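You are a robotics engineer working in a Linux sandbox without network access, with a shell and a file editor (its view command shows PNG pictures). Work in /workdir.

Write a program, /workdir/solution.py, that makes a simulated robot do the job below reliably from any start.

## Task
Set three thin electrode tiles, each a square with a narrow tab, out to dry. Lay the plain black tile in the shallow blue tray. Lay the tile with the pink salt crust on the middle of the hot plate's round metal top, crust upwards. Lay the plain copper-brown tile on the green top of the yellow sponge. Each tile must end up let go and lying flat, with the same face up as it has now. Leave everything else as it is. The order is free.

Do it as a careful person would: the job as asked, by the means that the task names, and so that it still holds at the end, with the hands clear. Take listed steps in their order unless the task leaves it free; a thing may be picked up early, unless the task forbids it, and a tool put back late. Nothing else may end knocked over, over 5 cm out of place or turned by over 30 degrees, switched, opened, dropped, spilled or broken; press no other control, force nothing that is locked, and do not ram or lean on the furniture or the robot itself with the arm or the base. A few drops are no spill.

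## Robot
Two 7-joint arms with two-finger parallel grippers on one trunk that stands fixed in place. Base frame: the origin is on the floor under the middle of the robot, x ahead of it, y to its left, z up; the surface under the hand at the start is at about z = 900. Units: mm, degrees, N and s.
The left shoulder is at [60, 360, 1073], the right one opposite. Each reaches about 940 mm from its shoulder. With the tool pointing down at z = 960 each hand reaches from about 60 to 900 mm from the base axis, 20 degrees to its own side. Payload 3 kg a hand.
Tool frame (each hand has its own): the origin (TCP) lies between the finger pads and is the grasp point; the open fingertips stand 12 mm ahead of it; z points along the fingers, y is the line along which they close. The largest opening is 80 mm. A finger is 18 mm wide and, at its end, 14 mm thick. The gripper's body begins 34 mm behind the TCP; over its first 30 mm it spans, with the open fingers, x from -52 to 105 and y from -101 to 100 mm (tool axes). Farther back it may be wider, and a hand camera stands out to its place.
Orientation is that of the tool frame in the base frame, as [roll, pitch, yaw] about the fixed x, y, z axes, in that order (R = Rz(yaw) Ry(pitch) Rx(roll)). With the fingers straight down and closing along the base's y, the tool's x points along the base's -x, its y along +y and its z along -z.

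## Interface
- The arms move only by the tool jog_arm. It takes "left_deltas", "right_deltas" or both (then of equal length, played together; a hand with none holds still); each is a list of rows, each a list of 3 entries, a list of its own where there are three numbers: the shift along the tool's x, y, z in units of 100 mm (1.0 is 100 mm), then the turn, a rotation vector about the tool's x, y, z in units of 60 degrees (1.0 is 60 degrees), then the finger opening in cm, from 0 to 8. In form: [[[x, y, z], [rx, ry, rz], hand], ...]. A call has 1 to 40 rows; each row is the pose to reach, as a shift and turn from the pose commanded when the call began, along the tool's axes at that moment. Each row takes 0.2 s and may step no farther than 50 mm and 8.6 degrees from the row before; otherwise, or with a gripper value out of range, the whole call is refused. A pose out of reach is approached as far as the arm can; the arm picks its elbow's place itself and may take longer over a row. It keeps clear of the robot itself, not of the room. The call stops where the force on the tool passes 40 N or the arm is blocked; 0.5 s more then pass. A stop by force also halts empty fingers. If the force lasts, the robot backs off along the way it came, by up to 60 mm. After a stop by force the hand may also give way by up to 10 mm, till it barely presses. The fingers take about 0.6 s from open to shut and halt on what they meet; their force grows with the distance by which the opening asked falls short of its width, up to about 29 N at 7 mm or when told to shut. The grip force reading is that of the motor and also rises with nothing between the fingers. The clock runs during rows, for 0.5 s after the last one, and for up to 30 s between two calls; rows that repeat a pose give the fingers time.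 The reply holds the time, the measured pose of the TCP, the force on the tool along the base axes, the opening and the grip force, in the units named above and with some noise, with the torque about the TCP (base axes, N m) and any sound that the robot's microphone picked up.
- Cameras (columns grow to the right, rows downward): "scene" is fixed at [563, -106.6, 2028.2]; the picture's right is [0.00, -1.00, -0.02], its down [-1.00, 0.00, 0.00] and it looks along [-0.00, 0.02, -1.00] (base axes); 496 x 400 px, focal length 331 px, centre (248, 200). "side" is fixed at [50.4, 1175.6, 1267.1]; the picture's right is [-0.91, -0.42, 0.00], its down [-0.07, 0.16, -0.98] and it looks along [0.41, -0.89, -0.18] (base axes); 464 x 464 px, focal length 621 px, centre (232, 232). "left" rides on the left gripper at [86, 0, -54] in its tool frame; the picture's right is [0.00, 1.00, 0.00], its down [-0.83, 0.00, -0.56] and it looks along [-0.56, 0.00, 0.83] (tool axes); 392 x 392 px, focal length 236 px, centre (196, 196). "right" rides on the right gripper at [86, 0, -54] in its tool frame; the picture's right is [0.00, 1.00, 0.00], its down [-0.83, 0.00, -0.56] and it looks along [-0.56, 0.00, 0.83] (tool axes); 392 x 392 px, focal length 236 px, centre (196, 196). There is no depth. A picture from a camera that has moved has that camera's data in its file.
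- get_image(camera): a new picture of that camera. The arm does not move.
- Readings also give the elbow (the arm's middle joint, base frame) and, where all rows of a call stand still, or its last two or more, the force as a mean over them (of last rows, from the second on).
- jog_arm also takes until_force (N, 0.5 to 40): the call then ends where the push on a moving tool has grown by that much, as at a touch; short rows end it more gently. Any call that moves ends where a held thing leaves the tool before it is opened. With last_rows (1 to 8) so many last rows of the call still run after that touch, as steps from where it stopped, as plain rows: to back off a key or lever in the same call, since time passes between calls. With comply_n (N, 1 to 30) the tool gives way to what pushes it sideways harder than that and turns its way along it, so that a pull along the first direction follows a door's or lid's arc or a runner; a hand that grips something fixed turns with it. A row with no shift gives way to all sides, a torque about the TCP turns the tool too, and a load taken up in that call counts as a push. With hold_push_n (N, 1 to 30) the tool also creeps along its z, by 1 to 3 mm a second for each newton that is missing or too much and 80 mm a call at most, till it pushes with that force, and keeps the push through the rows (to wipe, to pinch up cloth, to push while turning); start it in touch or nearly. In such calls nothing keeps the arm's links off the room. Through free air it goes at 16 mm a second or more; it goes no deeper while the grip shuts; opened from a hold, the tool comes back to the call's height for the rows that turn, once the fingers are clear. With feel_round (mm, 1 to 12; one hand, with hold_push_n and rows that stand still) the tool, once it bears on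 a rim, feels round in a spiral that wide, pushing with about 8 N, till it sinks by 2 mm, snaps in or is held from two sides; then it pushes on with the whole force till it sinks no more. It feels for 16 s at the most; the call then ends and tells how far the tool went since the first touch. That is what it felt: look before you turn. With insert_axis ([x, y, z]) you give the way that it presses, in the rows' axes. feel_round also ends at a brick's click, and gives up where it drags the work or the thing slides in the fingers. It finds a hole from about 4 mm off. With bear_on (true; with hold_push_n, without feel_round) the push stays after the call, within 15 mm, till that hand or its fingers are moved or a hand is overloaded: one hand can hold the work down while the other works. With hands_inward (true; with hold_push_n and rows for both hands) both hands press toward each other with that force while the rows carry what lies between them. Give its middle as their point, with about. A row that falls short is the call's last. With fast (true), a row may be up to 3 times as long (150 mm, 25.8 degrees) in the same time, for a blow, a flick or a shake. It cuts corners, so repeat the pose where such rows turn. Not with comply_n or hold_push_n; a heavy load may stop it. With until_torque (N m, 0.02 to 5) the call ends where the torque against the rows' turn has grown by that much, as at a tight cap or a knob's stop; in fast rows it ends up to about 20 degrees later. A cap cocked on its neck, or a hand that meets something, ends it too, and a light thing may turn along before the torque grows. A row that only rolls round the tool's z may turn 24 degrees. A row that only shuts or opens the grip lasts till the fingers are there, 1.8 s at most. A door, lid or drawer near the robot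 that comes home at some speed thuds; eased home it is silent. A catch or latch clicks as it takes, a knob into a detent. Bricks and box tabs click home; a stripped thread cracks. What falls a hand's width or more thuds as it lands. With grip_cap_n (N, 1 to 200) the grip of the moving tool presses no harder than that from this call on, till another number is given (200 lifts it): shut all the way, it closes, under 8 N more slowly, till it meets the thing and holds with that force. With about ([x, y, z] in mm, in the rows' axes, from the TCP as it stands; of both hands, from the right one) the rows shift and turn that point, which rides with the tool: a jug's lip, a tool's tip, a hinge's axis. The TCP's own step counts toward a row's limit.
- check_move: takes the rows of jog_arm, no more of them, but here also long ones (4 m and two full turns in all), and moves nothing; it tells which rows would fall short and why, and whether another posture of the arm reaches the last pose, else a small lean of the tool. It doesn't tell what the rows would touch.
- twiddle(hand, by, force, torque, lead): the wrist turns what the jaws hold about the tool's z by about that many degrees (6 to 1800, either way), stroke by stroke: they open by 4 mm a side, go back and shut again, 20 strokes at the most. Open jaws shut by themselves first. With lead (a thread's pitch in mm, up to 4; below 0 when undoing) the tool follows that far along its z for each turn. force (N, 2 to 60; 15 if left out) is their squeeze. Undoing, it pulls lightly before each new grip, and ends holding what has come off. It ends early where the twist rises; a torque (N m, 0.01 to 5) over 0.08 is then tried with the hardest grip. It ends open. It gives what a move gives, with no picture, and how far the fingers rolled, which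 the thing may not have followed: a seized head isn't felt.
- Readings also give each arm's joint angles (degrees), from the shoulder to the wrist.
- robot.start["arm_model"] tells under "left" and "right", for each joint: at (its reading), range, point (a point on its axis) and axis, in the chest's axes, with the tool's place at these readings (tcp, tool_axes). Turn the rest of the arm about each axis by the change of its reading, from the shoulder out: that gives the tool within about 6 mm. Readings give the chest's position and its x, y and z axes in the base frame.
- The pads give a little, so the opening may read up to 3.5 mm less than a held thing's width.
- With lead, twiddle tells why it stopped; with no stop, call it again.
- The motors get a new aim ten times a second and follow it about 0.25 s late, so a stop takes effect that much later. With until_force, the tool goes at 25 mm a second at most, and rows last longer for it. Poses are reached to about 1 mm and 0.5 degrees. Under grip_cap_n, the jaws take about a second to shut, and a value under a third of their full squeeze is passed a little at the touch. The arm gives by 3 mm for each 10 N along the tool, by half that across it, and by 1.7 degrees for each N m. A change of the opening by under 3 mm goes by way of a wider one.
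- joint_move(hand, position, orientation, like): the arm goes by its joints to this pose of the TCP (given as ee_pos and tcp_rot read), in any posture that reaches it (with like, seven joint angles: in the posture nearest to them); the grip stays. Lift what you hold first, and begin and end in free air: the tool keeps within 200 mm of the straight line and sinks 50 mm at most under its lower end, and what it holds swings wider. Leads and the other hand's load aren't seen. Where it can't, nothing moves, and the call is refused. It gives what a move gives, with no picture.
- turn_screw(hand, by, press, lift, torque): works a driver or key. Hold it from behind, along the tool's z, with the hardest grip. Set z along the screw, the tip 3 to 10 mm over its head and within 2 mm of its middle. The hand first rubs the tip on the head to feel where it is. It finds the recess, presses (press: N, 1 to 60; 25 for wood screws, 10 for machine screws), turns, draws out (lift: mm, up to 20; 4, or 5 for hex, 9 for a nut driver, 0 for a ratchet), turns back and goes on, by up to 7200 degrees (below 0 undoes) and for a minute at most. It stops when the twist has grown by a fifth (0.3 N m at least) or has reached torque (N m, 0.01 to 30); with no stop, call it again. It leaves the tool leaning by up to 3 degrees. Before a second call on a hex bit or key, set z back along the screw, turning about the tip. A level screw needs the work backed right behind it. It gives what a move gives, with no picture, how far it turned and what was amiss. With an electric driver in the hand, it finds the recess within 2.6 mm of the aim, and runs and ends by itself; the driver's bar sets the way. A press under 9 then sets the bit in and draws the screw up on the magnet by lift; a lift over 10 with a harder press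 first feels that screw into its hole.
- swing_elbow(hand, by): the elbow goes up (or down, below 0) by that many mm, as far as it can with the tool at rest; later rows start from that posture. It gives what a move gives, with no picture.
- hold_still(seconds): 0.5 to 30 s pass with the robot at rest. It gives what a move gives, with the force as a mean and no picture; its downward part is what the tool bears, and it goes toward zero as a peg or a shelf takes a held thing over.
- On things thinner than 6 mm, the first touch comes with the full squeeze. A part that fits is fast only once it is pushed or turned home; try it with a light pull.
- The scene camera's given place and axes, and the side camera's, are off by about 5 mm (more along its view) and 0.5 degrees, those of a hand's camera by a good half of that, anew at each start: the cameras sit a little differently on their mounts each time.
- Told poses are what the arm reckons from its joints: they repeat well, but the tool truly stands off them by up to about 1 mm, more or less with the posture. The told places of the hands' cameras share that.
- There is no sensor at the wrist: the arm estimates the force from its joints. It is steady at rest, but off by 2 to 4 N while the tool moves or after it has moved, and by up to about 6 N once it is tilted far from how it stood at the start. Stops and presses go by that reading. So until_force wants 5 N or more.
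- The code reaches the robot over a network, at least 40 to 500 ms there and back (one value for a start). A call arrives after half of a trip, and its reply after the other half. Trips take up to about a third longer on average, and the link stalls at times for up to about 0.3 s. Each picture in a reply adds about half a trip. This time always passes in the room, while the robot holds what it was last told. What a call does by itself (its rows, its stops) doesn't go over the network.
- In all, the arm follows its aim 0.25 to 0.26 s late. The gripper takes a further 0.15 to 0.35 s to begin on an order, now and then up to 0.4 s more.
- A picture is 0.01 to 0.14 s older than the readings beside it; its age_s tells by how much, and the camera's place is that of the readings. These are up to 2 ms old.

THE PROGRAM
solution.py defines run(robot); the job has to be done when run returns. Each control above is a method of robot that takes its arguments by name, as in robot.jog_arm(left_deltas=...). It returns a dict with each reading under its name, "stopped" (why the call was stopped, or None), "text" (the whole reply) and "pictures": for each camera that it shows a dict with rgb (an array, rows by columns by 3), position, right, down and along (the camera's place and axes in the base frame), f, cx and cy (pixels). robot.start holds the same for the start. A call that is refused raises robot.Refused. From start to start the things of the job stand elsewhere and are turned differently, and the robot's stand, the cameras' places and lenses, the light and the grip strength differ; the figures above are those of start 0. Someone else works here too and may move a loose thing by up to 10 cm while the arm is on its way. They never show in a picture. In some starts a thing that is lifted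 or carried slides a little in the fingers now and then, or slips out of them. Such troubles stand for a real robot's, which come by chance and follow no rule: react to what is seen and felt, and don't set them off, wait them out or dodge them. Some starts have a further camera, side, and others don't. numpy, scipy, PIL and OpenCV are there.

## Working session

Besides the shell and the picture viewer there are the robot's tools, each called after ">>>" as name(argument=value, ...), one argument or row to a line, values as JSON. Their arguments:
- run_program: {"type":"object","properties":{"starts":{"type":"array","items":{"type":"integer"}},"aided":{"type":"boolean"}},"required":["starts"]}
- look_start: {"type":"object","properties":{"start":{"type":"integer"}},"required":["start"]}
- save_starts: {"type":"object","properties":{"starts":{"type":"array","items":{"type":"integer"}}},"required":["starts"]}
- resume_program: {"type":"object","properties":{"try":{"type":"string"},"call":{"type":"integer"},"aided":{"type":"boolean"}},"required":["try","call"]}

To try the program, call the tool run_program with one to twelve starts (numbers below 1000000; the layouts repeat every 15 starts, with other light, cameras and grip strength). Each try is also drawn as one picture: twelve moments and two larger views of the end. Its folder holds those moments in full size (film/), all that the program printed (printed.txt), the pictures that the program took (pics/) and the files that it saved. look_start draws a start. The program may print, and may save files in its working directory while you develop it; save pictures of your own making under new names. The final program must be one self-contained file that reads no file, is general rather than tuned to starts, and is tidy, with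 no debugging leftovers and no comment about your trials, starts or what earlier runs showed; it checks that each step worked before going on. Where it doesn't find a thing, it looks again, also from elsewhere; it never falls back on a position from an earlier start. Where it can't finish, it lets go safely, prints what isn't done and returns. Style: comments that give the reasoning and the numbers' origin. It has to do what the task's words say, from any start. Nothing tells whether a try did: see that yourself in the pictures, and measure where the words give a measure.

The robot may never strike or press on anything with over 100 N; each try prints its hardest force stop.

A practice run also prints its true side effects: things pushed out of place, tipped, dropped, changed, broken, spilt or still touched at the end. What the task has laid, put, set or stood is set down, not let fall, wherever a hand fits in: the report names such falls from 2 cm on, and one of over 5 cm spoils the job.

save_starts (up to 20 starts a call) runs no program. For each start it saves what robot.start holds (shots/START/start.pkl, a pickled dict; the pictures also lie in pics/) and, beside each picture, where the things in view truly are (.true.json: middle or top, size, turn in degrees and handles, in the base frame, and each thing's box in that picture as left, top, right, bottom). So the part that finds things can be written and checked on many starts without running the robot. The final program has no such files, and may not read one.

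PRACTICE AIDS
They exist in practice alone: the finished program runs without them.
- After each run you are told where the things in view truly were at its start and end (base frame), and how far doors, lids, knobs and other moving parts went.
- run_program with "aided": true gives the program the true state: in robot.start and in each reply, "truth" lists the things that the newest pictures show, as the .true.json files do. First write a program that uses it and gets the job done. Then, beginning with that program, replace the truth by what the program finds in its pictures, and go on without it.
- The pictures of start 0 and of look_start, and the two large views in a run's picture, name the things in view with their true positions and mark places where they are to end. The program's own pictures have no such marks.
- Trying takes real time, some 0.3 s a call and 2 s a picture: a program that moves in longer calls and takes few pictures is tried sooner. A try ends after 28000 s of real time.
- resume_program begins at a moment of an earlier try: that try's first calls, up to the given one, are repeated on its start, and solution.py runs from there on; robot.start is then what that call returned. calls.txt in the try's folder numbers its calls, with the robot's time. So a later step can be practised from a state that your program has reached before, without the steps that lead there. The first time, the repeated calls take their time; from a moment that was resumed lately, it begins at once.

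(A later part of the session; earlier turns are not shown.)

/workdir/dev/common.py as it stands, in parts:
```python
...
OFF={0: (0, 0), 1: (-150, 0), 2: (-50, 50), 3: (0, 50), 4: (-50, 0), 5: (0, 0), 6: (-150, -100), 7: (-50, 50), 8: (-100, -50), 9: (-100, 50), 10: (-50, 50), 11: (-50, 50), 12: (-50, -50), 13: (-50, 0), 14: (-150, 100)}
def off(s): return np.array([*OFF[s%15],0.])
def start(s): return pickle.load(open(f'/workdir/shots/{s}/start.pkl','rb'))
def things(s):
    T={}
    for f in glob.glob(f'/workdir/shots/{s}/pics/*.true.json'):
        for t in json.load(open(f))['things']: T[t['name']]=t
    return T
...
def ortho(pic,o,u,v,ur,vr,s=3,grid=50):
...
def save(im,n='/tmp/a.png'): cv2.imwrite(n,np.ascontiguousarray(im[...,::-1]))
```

```bash
cd /workdir; ls; ls dev; wc -l dev/*.py; cat dev/xlib.py dev/common.py
```

```text
dev
names.py
pics
runs
shots
solution.py
start0
tbl.py
common.py
e1.py
e2.py
e3.py
e4.py
e5.py
e6.py
e7.py
feas.py
geo.py
kin.py
shelf.py
v1.py
v2.py
v3.py
world.py
xlib.py
   24 dev/common.py
   18 dev/e1.py
   42 dev/e2.py
   14 dev/e3.py
   33 dev/e4.py
   11 dev/e5.py
   23 dev/e6.py
   27 dev/e7.py
   35 dev/feas.py
   17 dev/geo.py
   53 dev/kin.py
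   12 dev/shelf.py
   11 dev/v1.py
   12 dev/v2.py
    5 dev/v3.py
   18 dev/world.py
   55 dev/xlib.py
  410 total
import numpy as np, pickle, time
from scipy.spatial.transform import Rotation as Rot
def pose(r,h):
    return np.array(r[h+'_ee_pos'],float), Rot.from_euler('xyz',r[h+'_tcp_rot'],degrees=True).as_matrix()
def down(yaw,tilt=0):
    # yaw: direction of tool x in base; tilt about tool y
    R=Rot.from_euler('xyz',[180,0,yaw],degrees=True).as_matrix()
    return R@Rot.from_euler('y',tilt,degrees=True).as_matrix()
class A:
    def __init__(s,robot):
        s.r=robot; s.last=robot.start; s.cmd={h:pose(robot.start,h) for h in('left','right')}; s.g={'left':80,'right':80}; s.pics=[]
    def rows(s,h,p,R,g,step=40,astep=8,hold=0):
        p0,R0=s.cmd[h]; d=R0.T@(np.array(p,float)-p0); w=Rot.from_matrix(R0.T@R).as_rotvec(degrees=True)
        n=int(max(1,np.ceil(np.linalg.norm(d)/step),np.ceil(np.linalg.norm(w)/astep)))
        rows=[[list(map(float,d*k/n/100)),list(map(float,w*k/n/60)),g/10] for k in range(1,n+1)]
        return rows+[rows[-1]]*hold
    def go(s,h,p,R=None,g=None,step=40,hold=0,show=True,**kw):
        R=s.cmd[h][1] if R is None else R
        if g is not None: s.g[h]=g
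        t=time.time()
        r=s.r.jog_arm(**{h+'_deltas':s.rows(h,p,R,s.g[h],step,hold=hold)},**kw)
        s.last=r; s.cmd[h]=(np.array(p,float),R)
        if r['stopped'] or np.linalg.norm(pose(r,h)[0]-p)>8: s.cmd[h]=pose(r,h)
        if show: log(h,'->',np.round(p,1),'got',r[h+'_ee_pos'],r[h+'_tcp_rot'],'F',r[h+'_ft_force'],'gap',r[h+'_finger_gap'],r[h+'_gripper_force'],(r['stopped'] or '')[28:60])
        return r
    def pic(s,c):
        r=s.r.get_image(camera=c); s.pics.append((c,r)); return r
    def save(s,n='pics.pkl'): pickle.dump(s.pics,open(n,'wb'))
def truth(r,name):
    t=r['truth']; t=t['things'] if isinstance(t,dict) and 'things' in t else t
    for x in t:
        if name in x['name']: return x
def log(*a):
    with open('log.txt','a') as f: print(*a,file=f)
def tile(t):
    y=np.radians(t['yaw']); tab=np.array([np.sin(y),-np.cos(y),0]); c=np.array(t['centre'],float); c[2]=900
    return c-18.5*tab, tab
def brief(t): return t and [t[k] for k in('centre','yaw','tilt','foot_top_z')]
def grab2(a,h,name,du,dv,ya,tilt,op,cap,press=1.0):
    def aim():
        t=truth(a.pic(h),name) or truth(a.pic('scene'),name)
        sq,u=tile(t); v=np.array([-u[1],u[0],0]); y=np.degrees(np.arctan2(u[1],u[0]))+ya
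        R0=a.cmd[h][1]; R=max([down(y,tilt),down(y+180,-tilt)],key=lambda R:R[:,0]@[-1,.3,0])
        return sq+du*u+dv*v-(12*R[:,2]+9*R[:,0]*(-np.sign(R[2,0]) if tilt else 0)),R
    g,R=aim(); a.go(h,g+[0,0,110],R,g=op,show=False,hold=1)
    for k in range(3):
        g,R=aim(); a.go(h,g+[0,0,12],R,g=op,show=False,hold=1)
        g2,R2=aim()
        if np.linalg.norm(g2-g)<3: break
        log('moved',g2-g)
    r=a.go(h,g+[0,0,-8],R,step=2,until_force=6,show=False)
    p=pose(r,h)[0]; a.cmd[h]=(p,R)
    r=a.go(h,p-[0,0,press],R,hold=1,show=False); r=a.go(h,p-[0,0,press],R,g=0,hold=8,grip_cap_n=cap,show=False)
    log('grab',name,'cap',cap,'z',r[h+'_ee_pos'][2],'gap',r[h+'_finger_gap'],r[h+'_gripper_force'],r['stopped'] and r['stopped'][25:60])
    return p,R
import pickle,numpy as np,cv2,json,glob
OFF={0: (0, 0), 1: (-150, 0), 2: (-50, 50), 3: (0, 50), 4: (-50, 0), 5: (0, 0), 6: (-150, -100), 7: (-50, 50), 8: (-100, -50), 9: (-100, 50), 10: (-50, 50), 11: (-50, 50), 12: (-50, -50), 13: (-50, 0), 14: (-150, 100)}
def off(s): return np.array([*OFF[s%15],0.])
def start(s): return pickle.load(open(f'/workdir/shots/{s}/start.pkl','rb'))
def things(s):
    T={}
    for f in glob.glob(f'/workdir/shots/{s}/pics/*.true.json'):
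        for t in json.load(open(f))['things']: T[t['name']]=t
    return T
def proj(pic,X):
    X=np.asarray(X,float)-pic['position']; z=X@pic['along']
    return np.stack([X@pic['right']/z*pic['f']+pic['cx']-.5,X@pic['down']/z*pic['f']+pic['cy']-.5],-1)
def ortho(pic,o,u,v,ur,vr,s=3,grid=50):
    U,V=np.meshgrid(np.arange(ur[0],ur[1],1/s),np.arange(vr[0],vr[1],1/s))
    X=np.asarray(o)+U[...,None]*np.asarray(u)+V[...,None]*np.asarray(v)
    ab=proj(pic,X).astype('f4'); ab[((X-pic['position'])@pic['along'])<=0]=-9
    im=cv2.remap(pic['rgb'],ab[...,0],ab[...,1],cv2.INTER_CUBIC)
    if grid:
      for k in range(ur[0],ur[1]):
        if k%grid==0: im[::6,int((k-ur[0])*s)]=(255,0,0); cv2.putText(im,str(k),(int((k-ur[0])*s),10),0,.35,(0,0,255))
      for k in range(vr[0],vr[1]):
        if k%grid==0: im[int((k-vr[0])*s),::6]=(255,0,0); cv2.putText(im,str(k),(0,int((k-vr[0])*s)),0,.35,(0,0,255))
    return im
def save(im,n='/tmp/a.png'): cv2.imwrite(n,np.ascontiguousarray(im[...,::-1]))
```

```bash
cd /workdir; cat dev/kin.py dev/world.py dev/feas.py
```

```text
import numpy as np
from scipy.spatial.transform import Rotation as Rot
def unit(v): return v/np.linalg.norm(v,axis=-1,keepdims=True)
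def line(a,b,r,n): return [(*p,q) for p,q in zip(np.linspace(a,b,n),np.linspace(*np.broadcast_to(r,2),n))]
def hand_balls(gap):
    B=[]
    for z,r in((-55,19),(-78,22),(-100,24)):
        B+=line((0,-104+r,z),(0,104-r,z),r,11)
    B+=[(92,y,-68,19) for y in(-4,4)]+line((35,0,-95),(70,0,-78),9,3)
    B+=[(-40,y,z,13) for y in(-7,7) for z in(-57,-77)]
    B+=line((0,0,-130),(0,0,-160),44,2)+[(0,y,-135,28) for y in(-64,64)]
    for s in(-1,1):
        B+=[(0,s*(gap/2+7),3,9),(0,s*(gap/2+9),-12,10),(0,s*(gap/2+16),-27,12)]
    return np.array(B,float)
class Kin:
    def __init__(s,start,h):
        m=start['arm_model'][h]; C=np.array(start['chest axes'],float).T; o=np.array(start['chest position'])
        s.q0=np.array(m['at']); s.lim=np.array(m['range']); s.P=np.array(m['point'])@C.T+o; s.A=unit(np.array(m['axis'])@C.T)
        s.p=C@m['tcp']+o; s.R=Rot.from_matrix(C@np.array(m['tool_axes']).T).as_matrix()
        K=np.zeros((7,3,3))
        for i,a in enumerate(s.A): K[i]=np.cross(np.eye(3),a)
        s.K=K; s.K2=K@K
        W=s.P[5]; fore=unit(W-s.P[3]); fore=s.A[4]*np.sign(s.A[4]@fore); side=s.A[5]*np.sign(-s.A[5][1]*s.P[0][1]); z=s.R[:,2]; up=np.cross(fore,side)
        b5=line(W+side*40,W+side*80,(50,46),2)+line(W-fore*200+side*15,W-fore*330,(56,58),3)+[(*(W-fore*160+side*55),46)]
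        for u in(-14,14): b5+=line(W+side*98-fore*45+up*u,W+side*82-fore*135+up*u,27,4)
        b6=[(*W,48),(*(W+s.P[6])/2,48)]+line(s.P[6]-z*107-z*42,s.P[6]-z*107+z*20,46,2)
        b6[1]=(*((W+s.P[6]-z*107)/2),48)
        b4=line(s.P[3]-side*55,s.P[3]+side*55,62,2)
        s.balls=[(3,np.array(b4)),(4,np.array(b5)),(5,np.array(b6))]
    def frames(s,q):
        q=np.radians(np.asarray(q)-s.q0); R=np.broadcast_to(np.eye(3),q.shape[:-1]+(3,3)); t=np.zeros(q.shape[:-1]+(3,)); out=[]
        for i in range(7):
            a=q[...,i,None,None]; Ri=np.eye(3)+np.sin(a)*s.K[i]+(1-np.cos(a))*s.K2[i]
            t=t+(R@(s.P[i]-Ri@s.P[i])[...,None])[...,0]; R=R@Ri; out.append((R,t))
        return out
    def fk(s,q):
        R,t=s.frames(q)[-1]; return R@s.p+t,R@s.R
    def ik(s,p,R,q,n=30):
        q=np.array(np.broadcast_to(q,p.shape[:-1]+(7,)),float)
        for _ in range(n):
            F=s.frames(q); pc=F[-1][0]@s.p+F[-1][1]; Rc=F[-1][0]@s.R
            e=np.concatenate([(p-pc)/300,Rot.from_matrix(R@np.swapaxes(Rc,-1,-2)).as_rotvec()],-1)
            J=[]
            for i,(Ri,t) in enumerate(F):
                a=Ri@s.A[i]; J.append(np.concatenate([np.cross(a,pc-Ri@s.P[i]-t)/300,a],-1))
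            J=np.stack(J,-1); Jt=np.swapaxes(J,-1,-2)
            dq=(Jt@np.linalg.solve(J@Jt+.002*np.eye(6),e[...,None]))[...,0]
            dq*=np.minimum(1,.4/(np.abs(dq).max(-1,keepdims=True)+1e-9))
            q=np.clip(q+np.degrees(dq),s.lim[:,0]+2,s.lim[:,1]-2)
        return q,np.linalg.norm(e,axis=-1)*300
    def arm_balls(s,q):
        F=s.frames(q)
        return np.concatenate([b[:,:3]@np.swapaxes(F[i][0],-1,-2)+F[i][1][...,None,:] for i,b in s.balls],-2),np.concatenate([b[:,3] for i,b in s.balls])
import numpy as np
from common import off
CYL={'lbeaker':(920,-140,37,95),'sbeaker':(960,-30,29,76),'bottle':(910,100,35,115),'bottlecap':(910,100,27,153),'cyl':(950,210,17,250),'cylbase':(950,210,33,10),'flask':(980,320,42,60),'flaskn':(980,320,22,145),
 'timer':(850,-245,31,62),'j1':(655,-175,26,78),'j2':(650,-250,26,78),'j3':(640,-308,26,78),'probe':(735,-324,10,165),'plate':(730,400,60,80)}
BOX={'cell':(635,735,-90,10,40),'scale':(640,830,150,300,20),'hot':(635,810,325,475,66),'meter':(665,805,-455,-335,81),'supply':(640,850,-720,-520,105),'bath':(625,780,532,728,130),
 'wall':(1100,1300,-900,900,800),'pillar':(1070,1100,-200,-100,800),'sockR':(950,1050,-510,-420,130),'sockL':(950,1050,420,520,130),'table':(350,1100,-1500,1500,-3)}
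def sdf(X,s,skip=(),names=False):
    X=X-off(s)-[0,0,900]; D=[];N=[]
    for n,(x,y,r,h) in CYL.items():
        if any(n.startswith(k) for k in skip): continue
        a=np.hypot(X[...,0]-x,X[...,1]-y)-r; b=X[...,2]-h
        D.append(np.hypot(np.maximum(a,0),np.maximum(b,0))+np.minimum(np.maximum(a,b),0)); N.append(n)
    for n,(x0,x1,y0,y1,h) in BOX.items():
        if n in skip: continue
        a=np.maximum(x0-X[...,0],X[...,0]-x1); b=np.maximum(y0-X[...,1],X[...,1]-y1); c=X[...,2]-h
        D.append(np.sqrt(np.maximum(a,0)**2+np.maximum(b,0)**2+np.maximum(c,0)**2)+np.minimum(np.maximum(np.maximum(a,b),c),0)); N.append(n)
    D=np.stack(D,-1)
    return (D,N) if names else D.min(-1)
import sys
from common import *; from kin import *; from world import *
from xlib import down
def cands(t):
    y=np.radians(t['yaw']); u=np.array([np.sin(y),-np.cos(y),0]); v=np.array([-u[1],u[0],0]); c=np.array(t['centre'],float); c[2]=900; sq=c-18.5*u
    a0=np.degrees(np.arctan2(u[1],u[0])); C=[]
    for kind,pts,gap,yaws in(('side',[sq+k*u for k in(-20,-10,0,10,20)],76,(0,180)),('tab',[sq+k*u for k in(43,52,60)],26,(0,180)),('end',[sq+k*v for k in(-20,20)],76,(90,270))):
        for i,p in enumerate(pts):
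            for ya in yaws:
                for tilt in range(-45,46,5):
                    R=down(a0+ya,tilt); th=np.radians(tilt)
                    tcp=p-R[:,2]*[1,1,0]*12+np.sign(tilt)*0+[0,0,12*np.cos(th)+9*abs(np.sin(th))]
                    C.append((kind,i,ya,tilt,gap,tcp,R))
    return C
def seed(K,p,R):
    Q=[]
    for q7 in(-170,-80,10,90): 
        q=np.array([0,30,0,80,0,70,q7],float)+np.zeros((len(p),7)); q[:,0]=np.degrees(np.arctan2(p[:,1]-K.P[0][1],p[:,0]-K.P[0][0]))*K.A[0][2]; Q.append(K.ik(p,R,q))
    e=np.stack([x[1] for x in Q]); q=np.stack([x[0] for x in Q]); i=(e+np.abs(q[...,2])*.003+np.abs(q[...,4])*.003).argmin(0)
    return q[i,np.arange(len(p))],e[i,np.arange(len(p))]
def evaluate(s,C,skip=(),top=2):
    st=start(s); out=[]
    p=np.array([c[5] for c in C]); R=np.array([c[6] for c in C]); H=np.array([hand_balls(c[4]) for c in C])
    X=H[...,:3]@np.swapaxes(R,1,2)+p[:,None]; D,N=sdf(X,s,skip,True); D=D-H[...,3:4]; D[:,-6:,-1]=99; dh=D.min(1)
    for h in('left','right'):
        K=Kin(st,h); q,e=seed(K,p,R); X,r=K.arm_balls(q); da=(sdf(X,s,skip,True)[0]-r[:,None]).min(1); d=np.minimum(da,dh)
        for i,c in enumerate(C):
            if e[i]<1 and q[i,3]>30: out.append((round(d[i].min()),N[d[i].argmin()],h,*c[:4],round(q[i,3])))
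    out.sort(key=lambda x:-min(x[0],25)+abs(x[6])*.2); return out
if __name__=='__main__':
  for s in range(15):
    C=cands(things(s)['graphite electrode']); o=evaluate(s,C)
    print(s,[next((x for x in o if x[3]==k),None) for k in('side','tab','end')])
    for skip in {1:[('lbeaker',),('lbeaker','sbeaker')],6:[('sbeaker',),('bottle',),('sbeaker','bottle')],14:[('bottle',),('bottle','sbeaker'),('bottle','cyl'),('bottle','cyl','sbeaker')]}.get(s,[]):
        o=evaluate(s,C,skip); print('    ',skip,[next((x for x in o if x[3]==k),None) for k in('side','tab','end')])
```

View /workdir/start0/pics/000_scene.png

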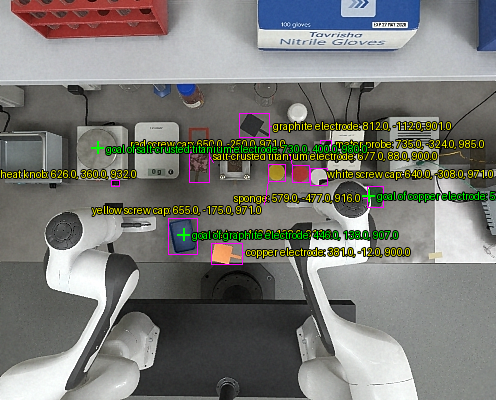

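```bash
cd /workdir/dev; cat > tb.py <<'E'
from common import *
for s in range(15):
    T=things(s); o=off(s)
    def f(k):
        t=[v for n,v in T.items() if k in n]
        if not t: return '-'
        t=t[0]; c=np.array(t['centre'])-o
        return '(%4d,%4d y%4d)'%(c[0],c[1],t['yaw'])
    print(s,OFF[s],'gr',f('graphite'),'cu',f('copper el'),'salt',f('salt'),'tray',f('tray'),'sp',f('sponge'))
print(sorted(things(0).keys()))
print(json.dumps(things(0)['graphite electrode']))
E
python tb.py; python feas.py 2>&1 | cut -c1-230
```

```text
0 [(6, 'lbeaker', 'right', 'side', 4, 0, -20, 78), (9, 'cell', 'right', 'tab', 1, 0, 0, 65), (21, 'cell', 'right', 'end', 0, 270, 0, 48)]
1 [(2, 'lbeaker', 'right', 'side', 0, 0, 40, 68), (-36, 'lbeaker', 'right', 'tab', 0, 0, 25, 44), (-21, 'pillar', 'right', 'end', 0, 270, 10, 31)]
     ('lbeaker',) [(11, 'wall', 'right', 'side', 0, 0, 40, 68), (-31, 'pillar', 'right', 'tab', 0, 0, 35, 54), (18, 'sbeaker', 'right', 'end', 1, 90, 0, 36)]
     ('lbeaker', 'sbeaker') [(11, 'wall', 'right', 'side', 0, 0, 40, 68), (-31, 'pillar', 'right', 'tab', 0, 0, 35, 54), (30, 'pillar', 'right', 'end', 1, 90, 0, 36)]
2 [(29, 'cell', 'left', 'side', 0, 180, 5, 67), (26, 'sbeaker', 'left', 'tab', 0, 0, 20, 78), (3, 'cell', 'left', 'end', 0, 90, 0, 63)]
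3 [(3, 'cell', 'right', 'side', 2, 0, 5, 36), (9, 'cell', 'left', 'tab', 1, 0, -5, 39), (21, 'cell', 'right', 'end', 1, 90, 0, 51)]
4 [(9, 'sbeaker', 'right', 'side', 2, 0, 0, 59), (5, 'lbeaker', 'right', 'tab', 0, 0, 30, 41), (29, 'cell', 'right', 'end', 0, 270, 5, 59)]
5 [(19, 'lbeaker', 'right', 'side', 0, 0, -10, 49), (9, 'cell', 'right', 'tab', 0, 0, -5, 45), (24, 'lbeaker', 'right', 'end', 0, 270, 15, 70)]
6 [None, None, (-9, 'sbeaker', 'right', 'end', 1, 90, 40, 55)]
     ('sbeaker',) [None, None, (4, 'bottle', 'right', 'end', 0, 270, -20, 48)]
     ('bottle',) [None, None, (-9, 'sbeaker', 'right', 'end', 1, 90, 40, 55)]
     ('sbeaker', 'bottle') [None, None, (16, 'pillar', 'right', 'end', 0, 90, 35, 70)]
7 [(9, 'cell', 'left', 'side', 4, 0, -30, 50), (12, 'timer', 'left', 'tab', 0, 0, -10, 48), (11, 'j2', 'left', 'end', 0, 270, 10, 53)]
8 [(27, 'sbeaker', 'left', 'side', 3, 180, 20, 76), (27, 'bottle', 'left', 'tab', 0, 0, 5, 47), (4, 'sbeaker', 'right', 'end', 1, 90, -10, 84)]
9 [(2, 'cell', 'left', 'side', 0, 0, 0, 82), (8, 'lbeaker', 'left', 'tab', 0, 0, 5, 77), (26, 'cell', 'left', 'end', 0, 270, 5, 80)]
10 [(29, 'bottle', 'left', 'side', 2, 0, 5, 44), (29, 'cell', 'left', 'tab', 0, 0, 5, 67), (12, 'cell', 'left', 'end', 1, 270, -5, 57)]
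11 [(5, 'cell', 'left', 'side', 4, 0, -5, 59), (9, 'cell', 'left', 'tab', 0, 0, -5, 63), (29, 'cell', 'left', 'end', 1, 90, 5, 52)]
12 [(25, 'cell', 'right', 'side', 0, 0, 0, 74), (18, 'lbeaker', 'right', 'tab', 1, 180, -5, 44), (16, 'cell', 'right', 'end', 0, 90, 0, 64)]
13 [(1, 'sbeaker', 'right', 'side', 4, 0, -25, 68), (10, 'sbeaker', 'right', 'tab', 2, 0, 0, 51), (26, 'cell', 'left', 'end', 0, 90, 20, 80)]
14 [(-2, 'bottlecap', 'left', 'side', 4, 0, -15, 43), (-10, 'bottle', 'left', 'tab', 1, 0, -5, 39), (-17, 'wall', 'left', 'end', 0, 270, -15, 39)]
     ('bottle',) [(17, 'wall', 'left', 'side', 4, 180, 30, 65), (14, 'sbeaker', 'left', 'tab', 2, 180, 10, 55), (-17, 'wall', 'left', 'end', 0, 270, -15, 39)]
     ('bottle', 'sbeaker') [(27, 'wall', 'left', 'side', 4, 0, -20, 53), (39, 'wall', 'left', 'tab', 1, 0, -5, 39), (-17, 'wall', 'left', 'end', 0, 270, -15, 39)]
     ('bottle', 'cyl') [(17, 'wall', 'left', 'side', 4, 180, 30, 65), (14, 'sbeaker', 'left', 'tab', 2, 180, 10, 55), (-1, 'wall', 'left', 'end', 0, 90, 45, 69)]
     ('bottle', 'cyl', 'sbeaker') [(27, 'wall', 'left', 'side', 4, 0, -20, 53), (39, 'wall', 'left', 'tab', 1, 0, -5, 39), (-1, 'wall', 'left', 'end', 0, 90, 45, 69)]Traceback (most recent call last):
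  File "/workdir/dev/tb.py", line 9, in <module>
    print(s,OFF[s],'gr',f('graphite'),'cu',f('copper el'),'salt',f('salt'),'tray',f('tray'),'sp',f('sponge'))
                                                                                                 ~^^^^^^^^^^
  File "/workdir/dev/tb.py", line 8, in f
    return '(%4d,%4d y%4d)'%(c[0],c[1],t['yaw'])
                                       ~^^^^^^^
KeyError: 'yaw'
```

```bash
cd /workdir/dev; cat > v4.py <<'E'
from common import *
ims=[]
for s in (0,1,6,14):
    st=start(s); p=st['pictures']['scene']
    im=ortho(p,off(s)+[0,0,900],[0,-1,0],[-1,0,0],(-600,650),(-1110,-330),s=0.64,grid=0)
    cv2.putText(im,str(s),(5,20),0,.7,(255,0,0),2); ims.append(im)
save(np.vstack([np.hstack(ims[:2]),np.hstack(ims[2:])]))
E
python v4.py
```

```text
(no output)
```

View /tmp/a.png

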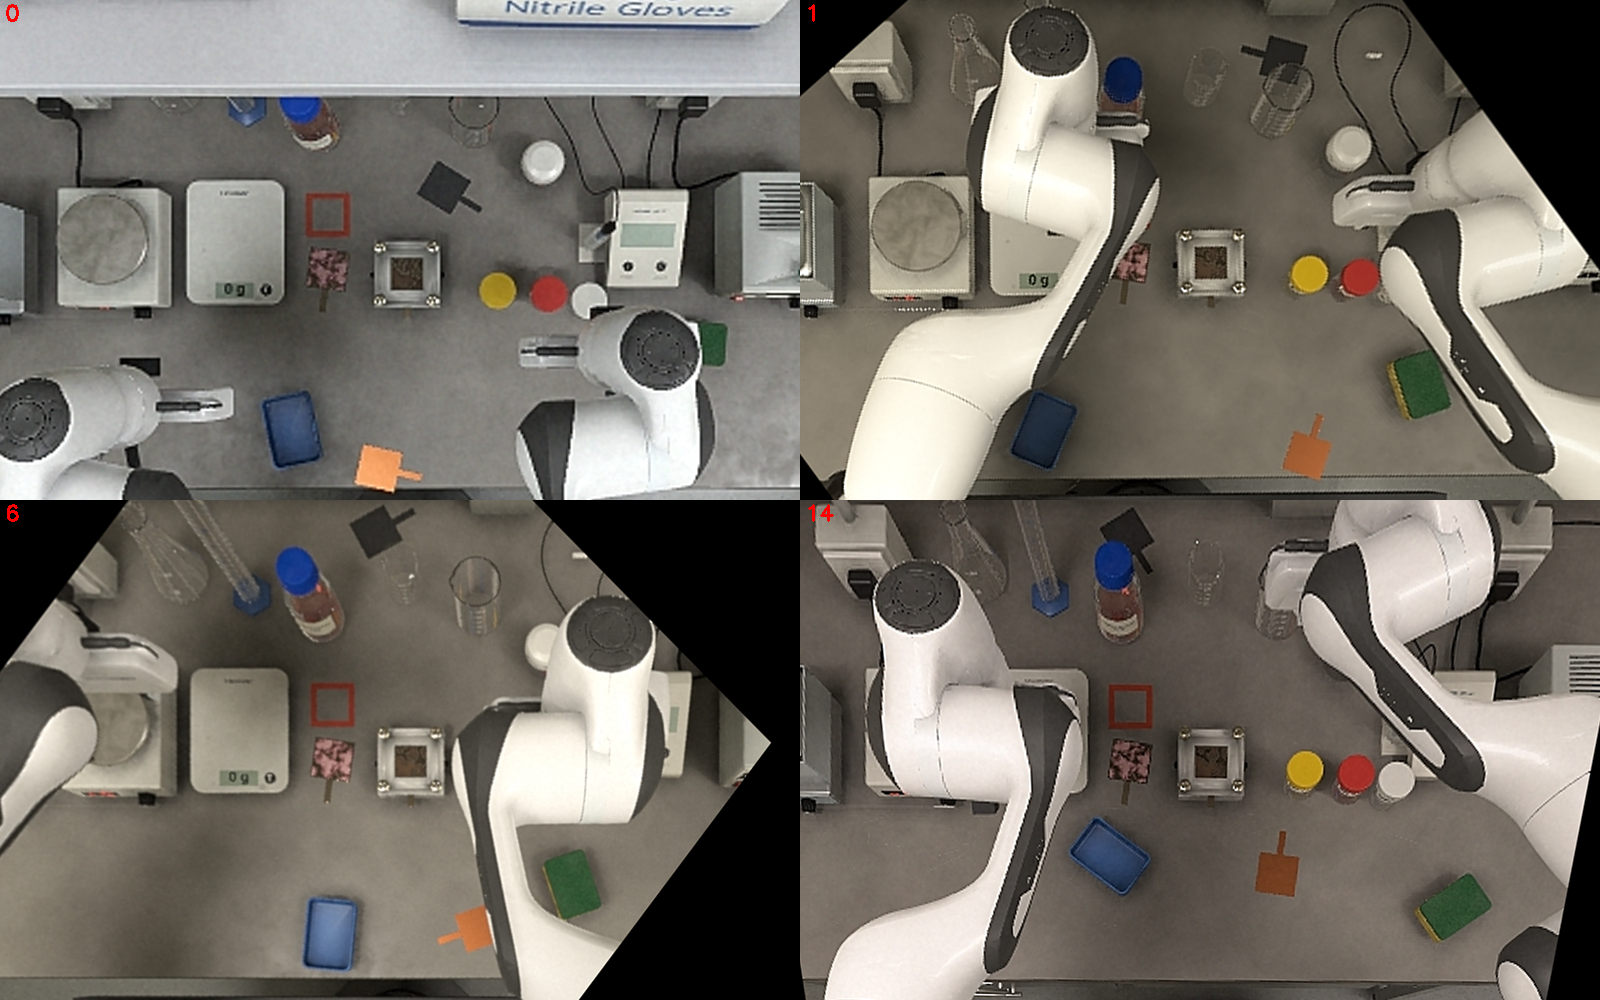

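```bash
cd /workdir/dev; sed -i "s/t\['yaw'\])/t.get('yaw',999))/; s/if k in n\]/if k in n and 'goal' not in n]/" tb.py; python tb.py; python - <<'E'
import sys; sys.path.insert(0,'/workdir/dev')
from common import *
T=things(0)
for k,v in T.items(): print(json.dumps(v)[:330])
E
```

```text
0 (0, 0) gr ( 812,-112 y -32) cu ( 381, -12 y -12) salt ( 677,  88 y -98) tray ( 446, 138 y  12) sp ( 579,-477 y 999)
1 (-150, 0) gr (1011,-142 y 164) cu ( 405,-199 y  71) salt ( 677,  87 y -98) tray ( 430, 220 y -23) sp ( 495,-361 y 999)
2 (-50, 50) gr ( 822,  -5 y  92) cu ( 465,-142 y -23) salt ( 677,  87 y -98) tray ( 484, 214 y-116) sp ( 459,-429 y 999)
3 (0, 50) gr ( 799, -68 y-173) cu ( 563,-135 y -39) salt ( 677,  88 y -98) tray ( 433, 137 y  11) sp ( 479,-485 y 999)
4 (-50, 0) gr ( 836, -95 y   5) cu ( 516,  48 y   5) salt ( 677,  87 y -98) tray ( 537, 396 y -99) sp ( 488,-512 y 999)
5 (0, 0) gr ( 798, -72 y-163) cu ( 422,  -5 y-103) salt ( 677,  87 y -98) tray ( 492, 287 y-173) sp ( 467,-444 y 999)
6 (-150, -100) gr (1057,   1 y  29) cu ( 427,-128 y-161) salt ( 677,  87 y -98) tray ( 421,  86 y  -5) sp ( 497,-287 y 999)
7 (-50, 50) gr ( 747,-177 y 152) cu ( 552, -44 y-108) salt ( 677,  87 y -98) tray ( 416,   7 y  47) sp ( 450,-477 y 999)
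8 (-100, -50) gr ( 833, -21 y-101) cu ( 515,-130 y  29) salt ( 677,  88 y -98) tray ( 553,  54 y-176) sp ( 546,-399 y 999)
9 (-100, 50) gr ( 795, -61 y -10) cu ( 452,-200 y 107) salt ( 677,  87 y -98) tray ( 546,  43 y -74) sp ( 555,-502 y 999)
10 (-50, 50) gr ( 812,   4 y -78) cu ( 412,  73 y  98) salt ( 677,  87 y -98) tray ( 415, 294 y -81) sp ( 409,-360 y 999)
11 (-50, 50) gr ( 804, -53 y 170) cu ( 535,-292 y 154) salt ( 677,  87 y -98) tray ( 564,  75 y  81) sp ( 581,-479 y 999)
12 (-50, -50) gr ( 834, -10 y 122) cu ( 535,-231 y 150) salt ( 677,  88 y -98) tray ( 551, 233 y 109) sp ( 402,-313 y 999)
13 (-50, 0) gr ( 846, -10 y -14) cu ( 567,-200 y-157) salt ( 677,  87 y -98) tray ( 546,  54 y-167) sp ( 573,-425 y 999)
14 (-150, 100) gr (1030,  82 y -58) cu ( 538,-148 y  82) salt ( 677,  87 y -98) tray ( 543, 115 y-127) sp ( 465,-413 y 999)
['calibration key', 'copper electrode', 'graphite electrode', 'heat knob', 'hot plate', 'meter power key', 'meter probe', 'parts tray', 'red buffer jar', 'red screw cap', 'salt-crusted titanium electrode', 'sample jar', 'sponge', 'white screw cap', 'yellow buffer jar', 'yellow screw cap']
{"name": "graphite electrode", "centre": [812.0, -112.0, 901.0], "size": [62.0, 99.0, 3.0], "yaw": -32.0, "tilt": 0, "foot_top_z": [900.0, 903.0], "box": [0, 267, 42, 295]}
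{"name": "graphite electrode", "centre": [812.0, -112.0, 901.0], "size": [62.0, 99.0, 3.0], "yaw": -32.0, "tilt": 0, "foot_top_z": [900.0, 903.0], "box": [0, 267, 42, 295]}
{"name": "parts tray", "centre": [446.0, 138.0, 911.0], "size": [110.0, 75.0, 22.0], "yaw": 12.0, "tilt": 0, "foot_top_z": [900.0, 922.0], "box": [24, 0, 141, 124]}
{"name": "salt-crusted titanium electrode", "centre": [677.0, 88.0, 900.0], "size": [62.0, 99.0, 1.0], "yaw": -98.0, "tilt": 0, "foot_top_z": [900.0, 901.0], "box": [77, 200, 118, 249]}
{"name": "hot plate", "top": [730.0, 400.0, 980.0], "size": [120.0, 120.0], "yaw": -90.0}
{"name": "copper electrode", "centre": [381.0, -12.0, 900.0], "size": [62.0, 99.0, 1.0], "yaw": -12.0, "tilt": 0, "foot_top_z": [900.0, 901.0]}
{"name": "sponge", "centre": [579.0, -477.0, 916.0], "corners": [[612.0, -435.0, 903.0], [553.0, -430.0, 917.0], [546.0, -519.0, 929.0], [605.0, -524.0, 917.0]], "top_z": 932.0}
{"name": "white screw cap", "centre": [640.0, -308.0, 971.0], "size": [52.0, 52.0, 14.0], "yaw": -90.0, "tilt": 0, "foot_top_z": [964.0, 978.0]}
{"name": "red screw cap", "centre": [650.0, -250.0, 971.0], "size": [52.0, 52.0, 14.0], "yaw": -90.0, "tilt": 0, "foot_top_z": [964.0, 978.0]}
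{"name": "sample jar", "centre": [640.0, -308.0, 937.0], "size": [44.0, 44.0, 75.0], "yaw": -90.0, "tilt": 0, "foot_top_z": [900.0, 975.0]}
{"name": "yellow screw cap", "centre": [655.0, -175.0, 971.0], "size": [52.0, 52.0, 14.0], "yaw": -90.0, "tilt": 0, "foot_top_z": [964.0, 978.0]}
{"name": "red buffer jar", "centre": [650.0, -250.0, 937.0], "size": [44.0, 44.0, 75.0], "yaw": -90.0, "tilt": 0, "foot_top_z": [900.0, 975.0]}
{"name": "meter probe", "centre": [735.0, -324.0, 985.0], "size": [16.0, 16.0, 150.0], "yaw": -90.0, "tilt": 0, "foot_top_z": [910.0, 1060.0]}
{"name": "yellow buffer jar", "centre": [655.0, -175.0, 937.0], "size": [44.0, 44.0, 75.0], "yaw": -90.0, "tilt": 0, "foot_top_z": [900.0, 975.0]}
{"name": "meter power key", "centre": [695.0, -375.0, 934.0], "handles": [[695.0, -375.0, 935.0]], "moves": "slides", "axis": [0.37, 0.0, -0.93], "now": -0.0, "shut_open": [0.0, 2.0]}
{"name": "calibration key", "centre": [695.0, -425.0, 934.0], "handles": [[695.0, -425.0, 935.0]], "moves": "slides", "axis": [0.37, 0.0, -0.93], "now": -0.0, "shut_open": [0.0, 2.0]}
{"name": "heat knob", "centre": [626.0, 360.0, 932.0], "handles": [[624.0, 360.0, 932.0]], "moves": "turns", "axis": [1.0, 0.0, 0.0], "pivot": [635.0, 360.0, 932.0], "now": 0.0, "shut_open": [0.0, 270.0], "box": [267, 204, 287, 224]}
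```

```bash
cd /workdir; cat dev/e7.py; ls runs; head -c 3500 runs/009_start2/log.txt; echo; cat dev/e5.py dev/e6.py
```

```text
def run(robot):
    a=A(robot); h='right'; n='copper'
    a.go('left',[330,520,1150],down(180),show=False)
    def aim():
        t=truth(a.pic(h),n) or truth(a.pic('scene'),n)
        sq,u=tile(t); y=np.degrees(np.arctan2(u[1],u[0]))
        return sq+[0,0,12],max([down(y),down(y+180)],key=lambda R:R[:,0]@[-1,.3,0])
    def st(r): return '%.1f F%.0f g%.1f/%.0f%s |'%(r[h+'_ee_pos'][2],r[h+'_ft_force'][2],r[h+'_finger_gap'],r[h+'_gripper_force'],' STOP' if r['stopped'] and 'passed' in r['stopped'] else '')
    g,R=aim(); a.go(h,g+[0,0,110],R,g=80,show=False,hold=1)
    for k in range(12):
        c0,c1=[(5,200),(5,20),(3,12),(8,200)][k%4]
        for _ in range(3):
            g,R=aim(); a.go(h,g+[0,0,10],R,g=72,show=False,hold=1,grip_cap_n=200)
            if k>0 or np.linalg.norm(aim()[0]-g)<3: break
        r=a.go(h,g+[0,0,-8],R,step=2,until_force=5,show=False); s=st(r)
        p=pose(r,h)[0]; a.cmd[h]=(p,R)
        for _ in range(3):
            r=a.go(h,p,R,g=0,hold=5,grip_cap_n=c0,show=False); s+=st(r)
            if not r['stopped']: break
        r=a.go(h,p-[0,0,4],R,step=2,hold=1,show=False); s+=st(r)
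        r=a.go(h,p-[0,0,4],R,hold=4,grip_cap_n=c1,show=False); s+=st(r)
        T=Rot.from_euler('z',25,degrees=True).as_matrix()
        for j,(q,RR) in enumerate([(p+[0,0,30],R),(p+[0,-60,40],T@R),(p+[0,0,30],R),(p+[0,0,2],R)]):
            r=a.go(h,q,RR,step=(10,30,30,10)[j],show=False)
            if r[h+'_finger_gap']<55 or r['stopped']: s+=' DROP %d'%j; break
        log(c0,c1,s)
        a.go(h,a.cmd[h][0],g=80,hold=3,show=False,grip_cap_n=200); a.go(h,p+[0,0,50],R,show=False)
002_start0
003_start0
004_start1
004_start14
004_start6
005_start0
006_start15
006_start30
007_start14
007_start15
007_start2
007_start5
007_start8
008_start0
008_start14
008_start15
008_start8
009_start2
009_start5
009_start8
5 200 912.9 F1 g71.9/0 |912.9 F0 g61.5/6 |912.9 F10 g61.5/6 |912.9 F10 g60.9/38 | DROP 2
5 20 913.2 F1 g71.9/0 |913.2 F1 g61.5/5 |913.1 F12 g61.5/4 |913.0 F15 g60.9/18 | DROP 1
3 12 913.3 F0 g71.6/0 |913.2 F0 g61.5/5 |913.0 F13 g61.5/5 |913.0 F13 g61.2/11 |
8 200 913.0 F1 g71.9/0 |913.0 F1 g61.5/6 |912.9 F13 g61.5/6 |912.9 F12 g60.9/38 | DROP 0
5 200 913.3 F1 g71.9/0 |913.3 F1 g61.5/6 |913.0 F14 g61.5/6 |912.9 F12 g60.9/38 | DROP 1
5 20 912.9 F1 g71.9/0 |912.9 F1 g70.8/0 STOP |913.0 F0 g61.5/7 |912.8 F12 g61.5/7 |913.0 F12 g61.2/19 | DROP 1
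3 12 913.2 F0 g71.6/0 |913.3 F0 g61.8/5 |913.0 F3 g61.5/4 |913.0 F11 g61.5/12 | DROP 0
8 200 913.2 F1 g71.9/0 |913.1 F1 g61.5/6 |913.1 F13 g61.5/5 |913.1 F12 g60.9/38 |
5 200 912.9 F-0 g71.9/0 |913.1 F-0 g61.8/3 |912.9 F9 g61.8/3 |913.1 F9 g60.9/38 |
5 20 913.1 F1 g71.9/0 |913.3 F-1 g61.5/7 |913.0 F12 g61.5/7 |913.0 F14 g60.9/19 |
3 12 913.1 F1 g71.9/0 |913.2 F0 g61.5/6 |913.1 F11 g61.5/6 |913.1 F11 g61.2/12 | DROP 1
8 200 913.1 F1 g71.9/0 |913.0 F0 g61.5/9 |913.0 F13 g61.5/10 |912.8 F13 g60.6/38 | DROP 0

def run(robot):
    a=A(robot); h='right'; n='copper'
    a.go('left',[330,520,1150],down(180),show=False)
    for cap in (200,8,200,8,4,15):
        p,R=grab2(a,h,n,0,0,0,0,80,cap); t0=a.last['time_s']; s=''
        for k in range(9):
            r=a.go(h,p+[0,(0,40,0,-40)[k%4],100 if k<8 else 2],R,step=10,show=False)
            if r[h+'_finger_gap']<50: s+=' DROP t=%.1f z=%.0f'%(r['time_s']-t0,r[h+'_ee_pos'][2]-p[2]); break
            t=truth(a.pic(h),n); d=R.T@(tile(t)[0]*[1,1,0]+[0,0,t['centre'][2]]-pose(r,h)[0]); s+=' (%.0f %.0f t%d)'%(d[0],d[2],t['tilt'])
        log('   ',s, 'T=%.0f'%(r['time_s']-t0))
        p=a.cmd[h][0]; a.go(h,p,R,g=80,hold=4,show=False); a.go(h,[p[0],p[1],1030],R,show=False)
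def run(robot):
    a=A(robot); h='right'; n='copper'
    a.go('left',[330,520,1150],down(180),show=False)
    sx=(truth(robot.start,'salt') or truth(a.pic('scene'),'salt'))['centre'][0]; edge=350+round((sx-677)/50)*50
    for rep in range(2):
        for k in range(4):
            p,R=grab2(a,h,n,0,0,0,0,80,200,press=0)
            if abs(a.last[h+'_finger_gap']-61)<1:
                t=truth(a.pic(h),n); sq,u=tile(t); turn=Rot.from_euler('z',180-np.degrees(np.arctan2(u[1],u[0])),degrees=True).as_matrix()
                a.go(h,p+[0,0,6],R,show=False); a.go(h,[edge+36,-130,p[2]+6],turn@R,step=20,show=False); r=a.go(h,[edge+36,-130,p[2]+1.5],hold=1,show=False)
                if r[h+'_finger_gap']>55: break
            a.go(h,a.cmd[h][0]+[0,0,1],g=80,hold=4,show=False); a.go(h,a.cmd[h][0]+[0,0,100],show=False)
        a.go(h,a.cmd[h][0],g=80,hold=4,show=False); a.go(h,a.cmd[h][0]+[0,0,100],show=False)
        t=truth(a.pic(h),n); sq,u=tile(t); R=down(np.degrees(np.arctan2(u[1],u[0]))); p=sq+u*54+[0,0,5]
        log('edge',edge,brief(t))
        a.go(h,p+[0,0,40],R,g=30,hold=2,show=False); a.go(h,p,R,step=10,hold=1,until_force=10,show=False); a.go(h,p,R,g=0,hold=4)
        a.go(h,p+[0,0,30],R,step=10,show=False); s=''; t0=a.last['time_s']
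        for k in range(16):
            r=a.go(h,p+[120,(0,60,0,-60)[k%4],(30,100,100)[k%3]],R,step=15,show=False)
            if r[h+'_finger_gap']<5: s+=' DROP t=%.1f z=%.0f'%(r['time_s']-t0,r[h+'_ee_pos'][2]-p[2]); break
            t=truth(a.pic(h),n); d=R.T@(np.array(t['centre'])-pose(r,h)[0]); s+=' (%.0f %.0f t%d)'%(d[0],d[2],t['tilt'])
        log('   ',s, 'T=%.0f'%(r['time_s']-t0))
        p=a.cmd[h][0]; a.go(h,[p[0],p[1],914],R,step=10,show=False); a.go(h,[p[0],p[1],914],R,g=40,hold=4,show=False); a.go(h,[p[0],p[1],1030],R,show=False)
```

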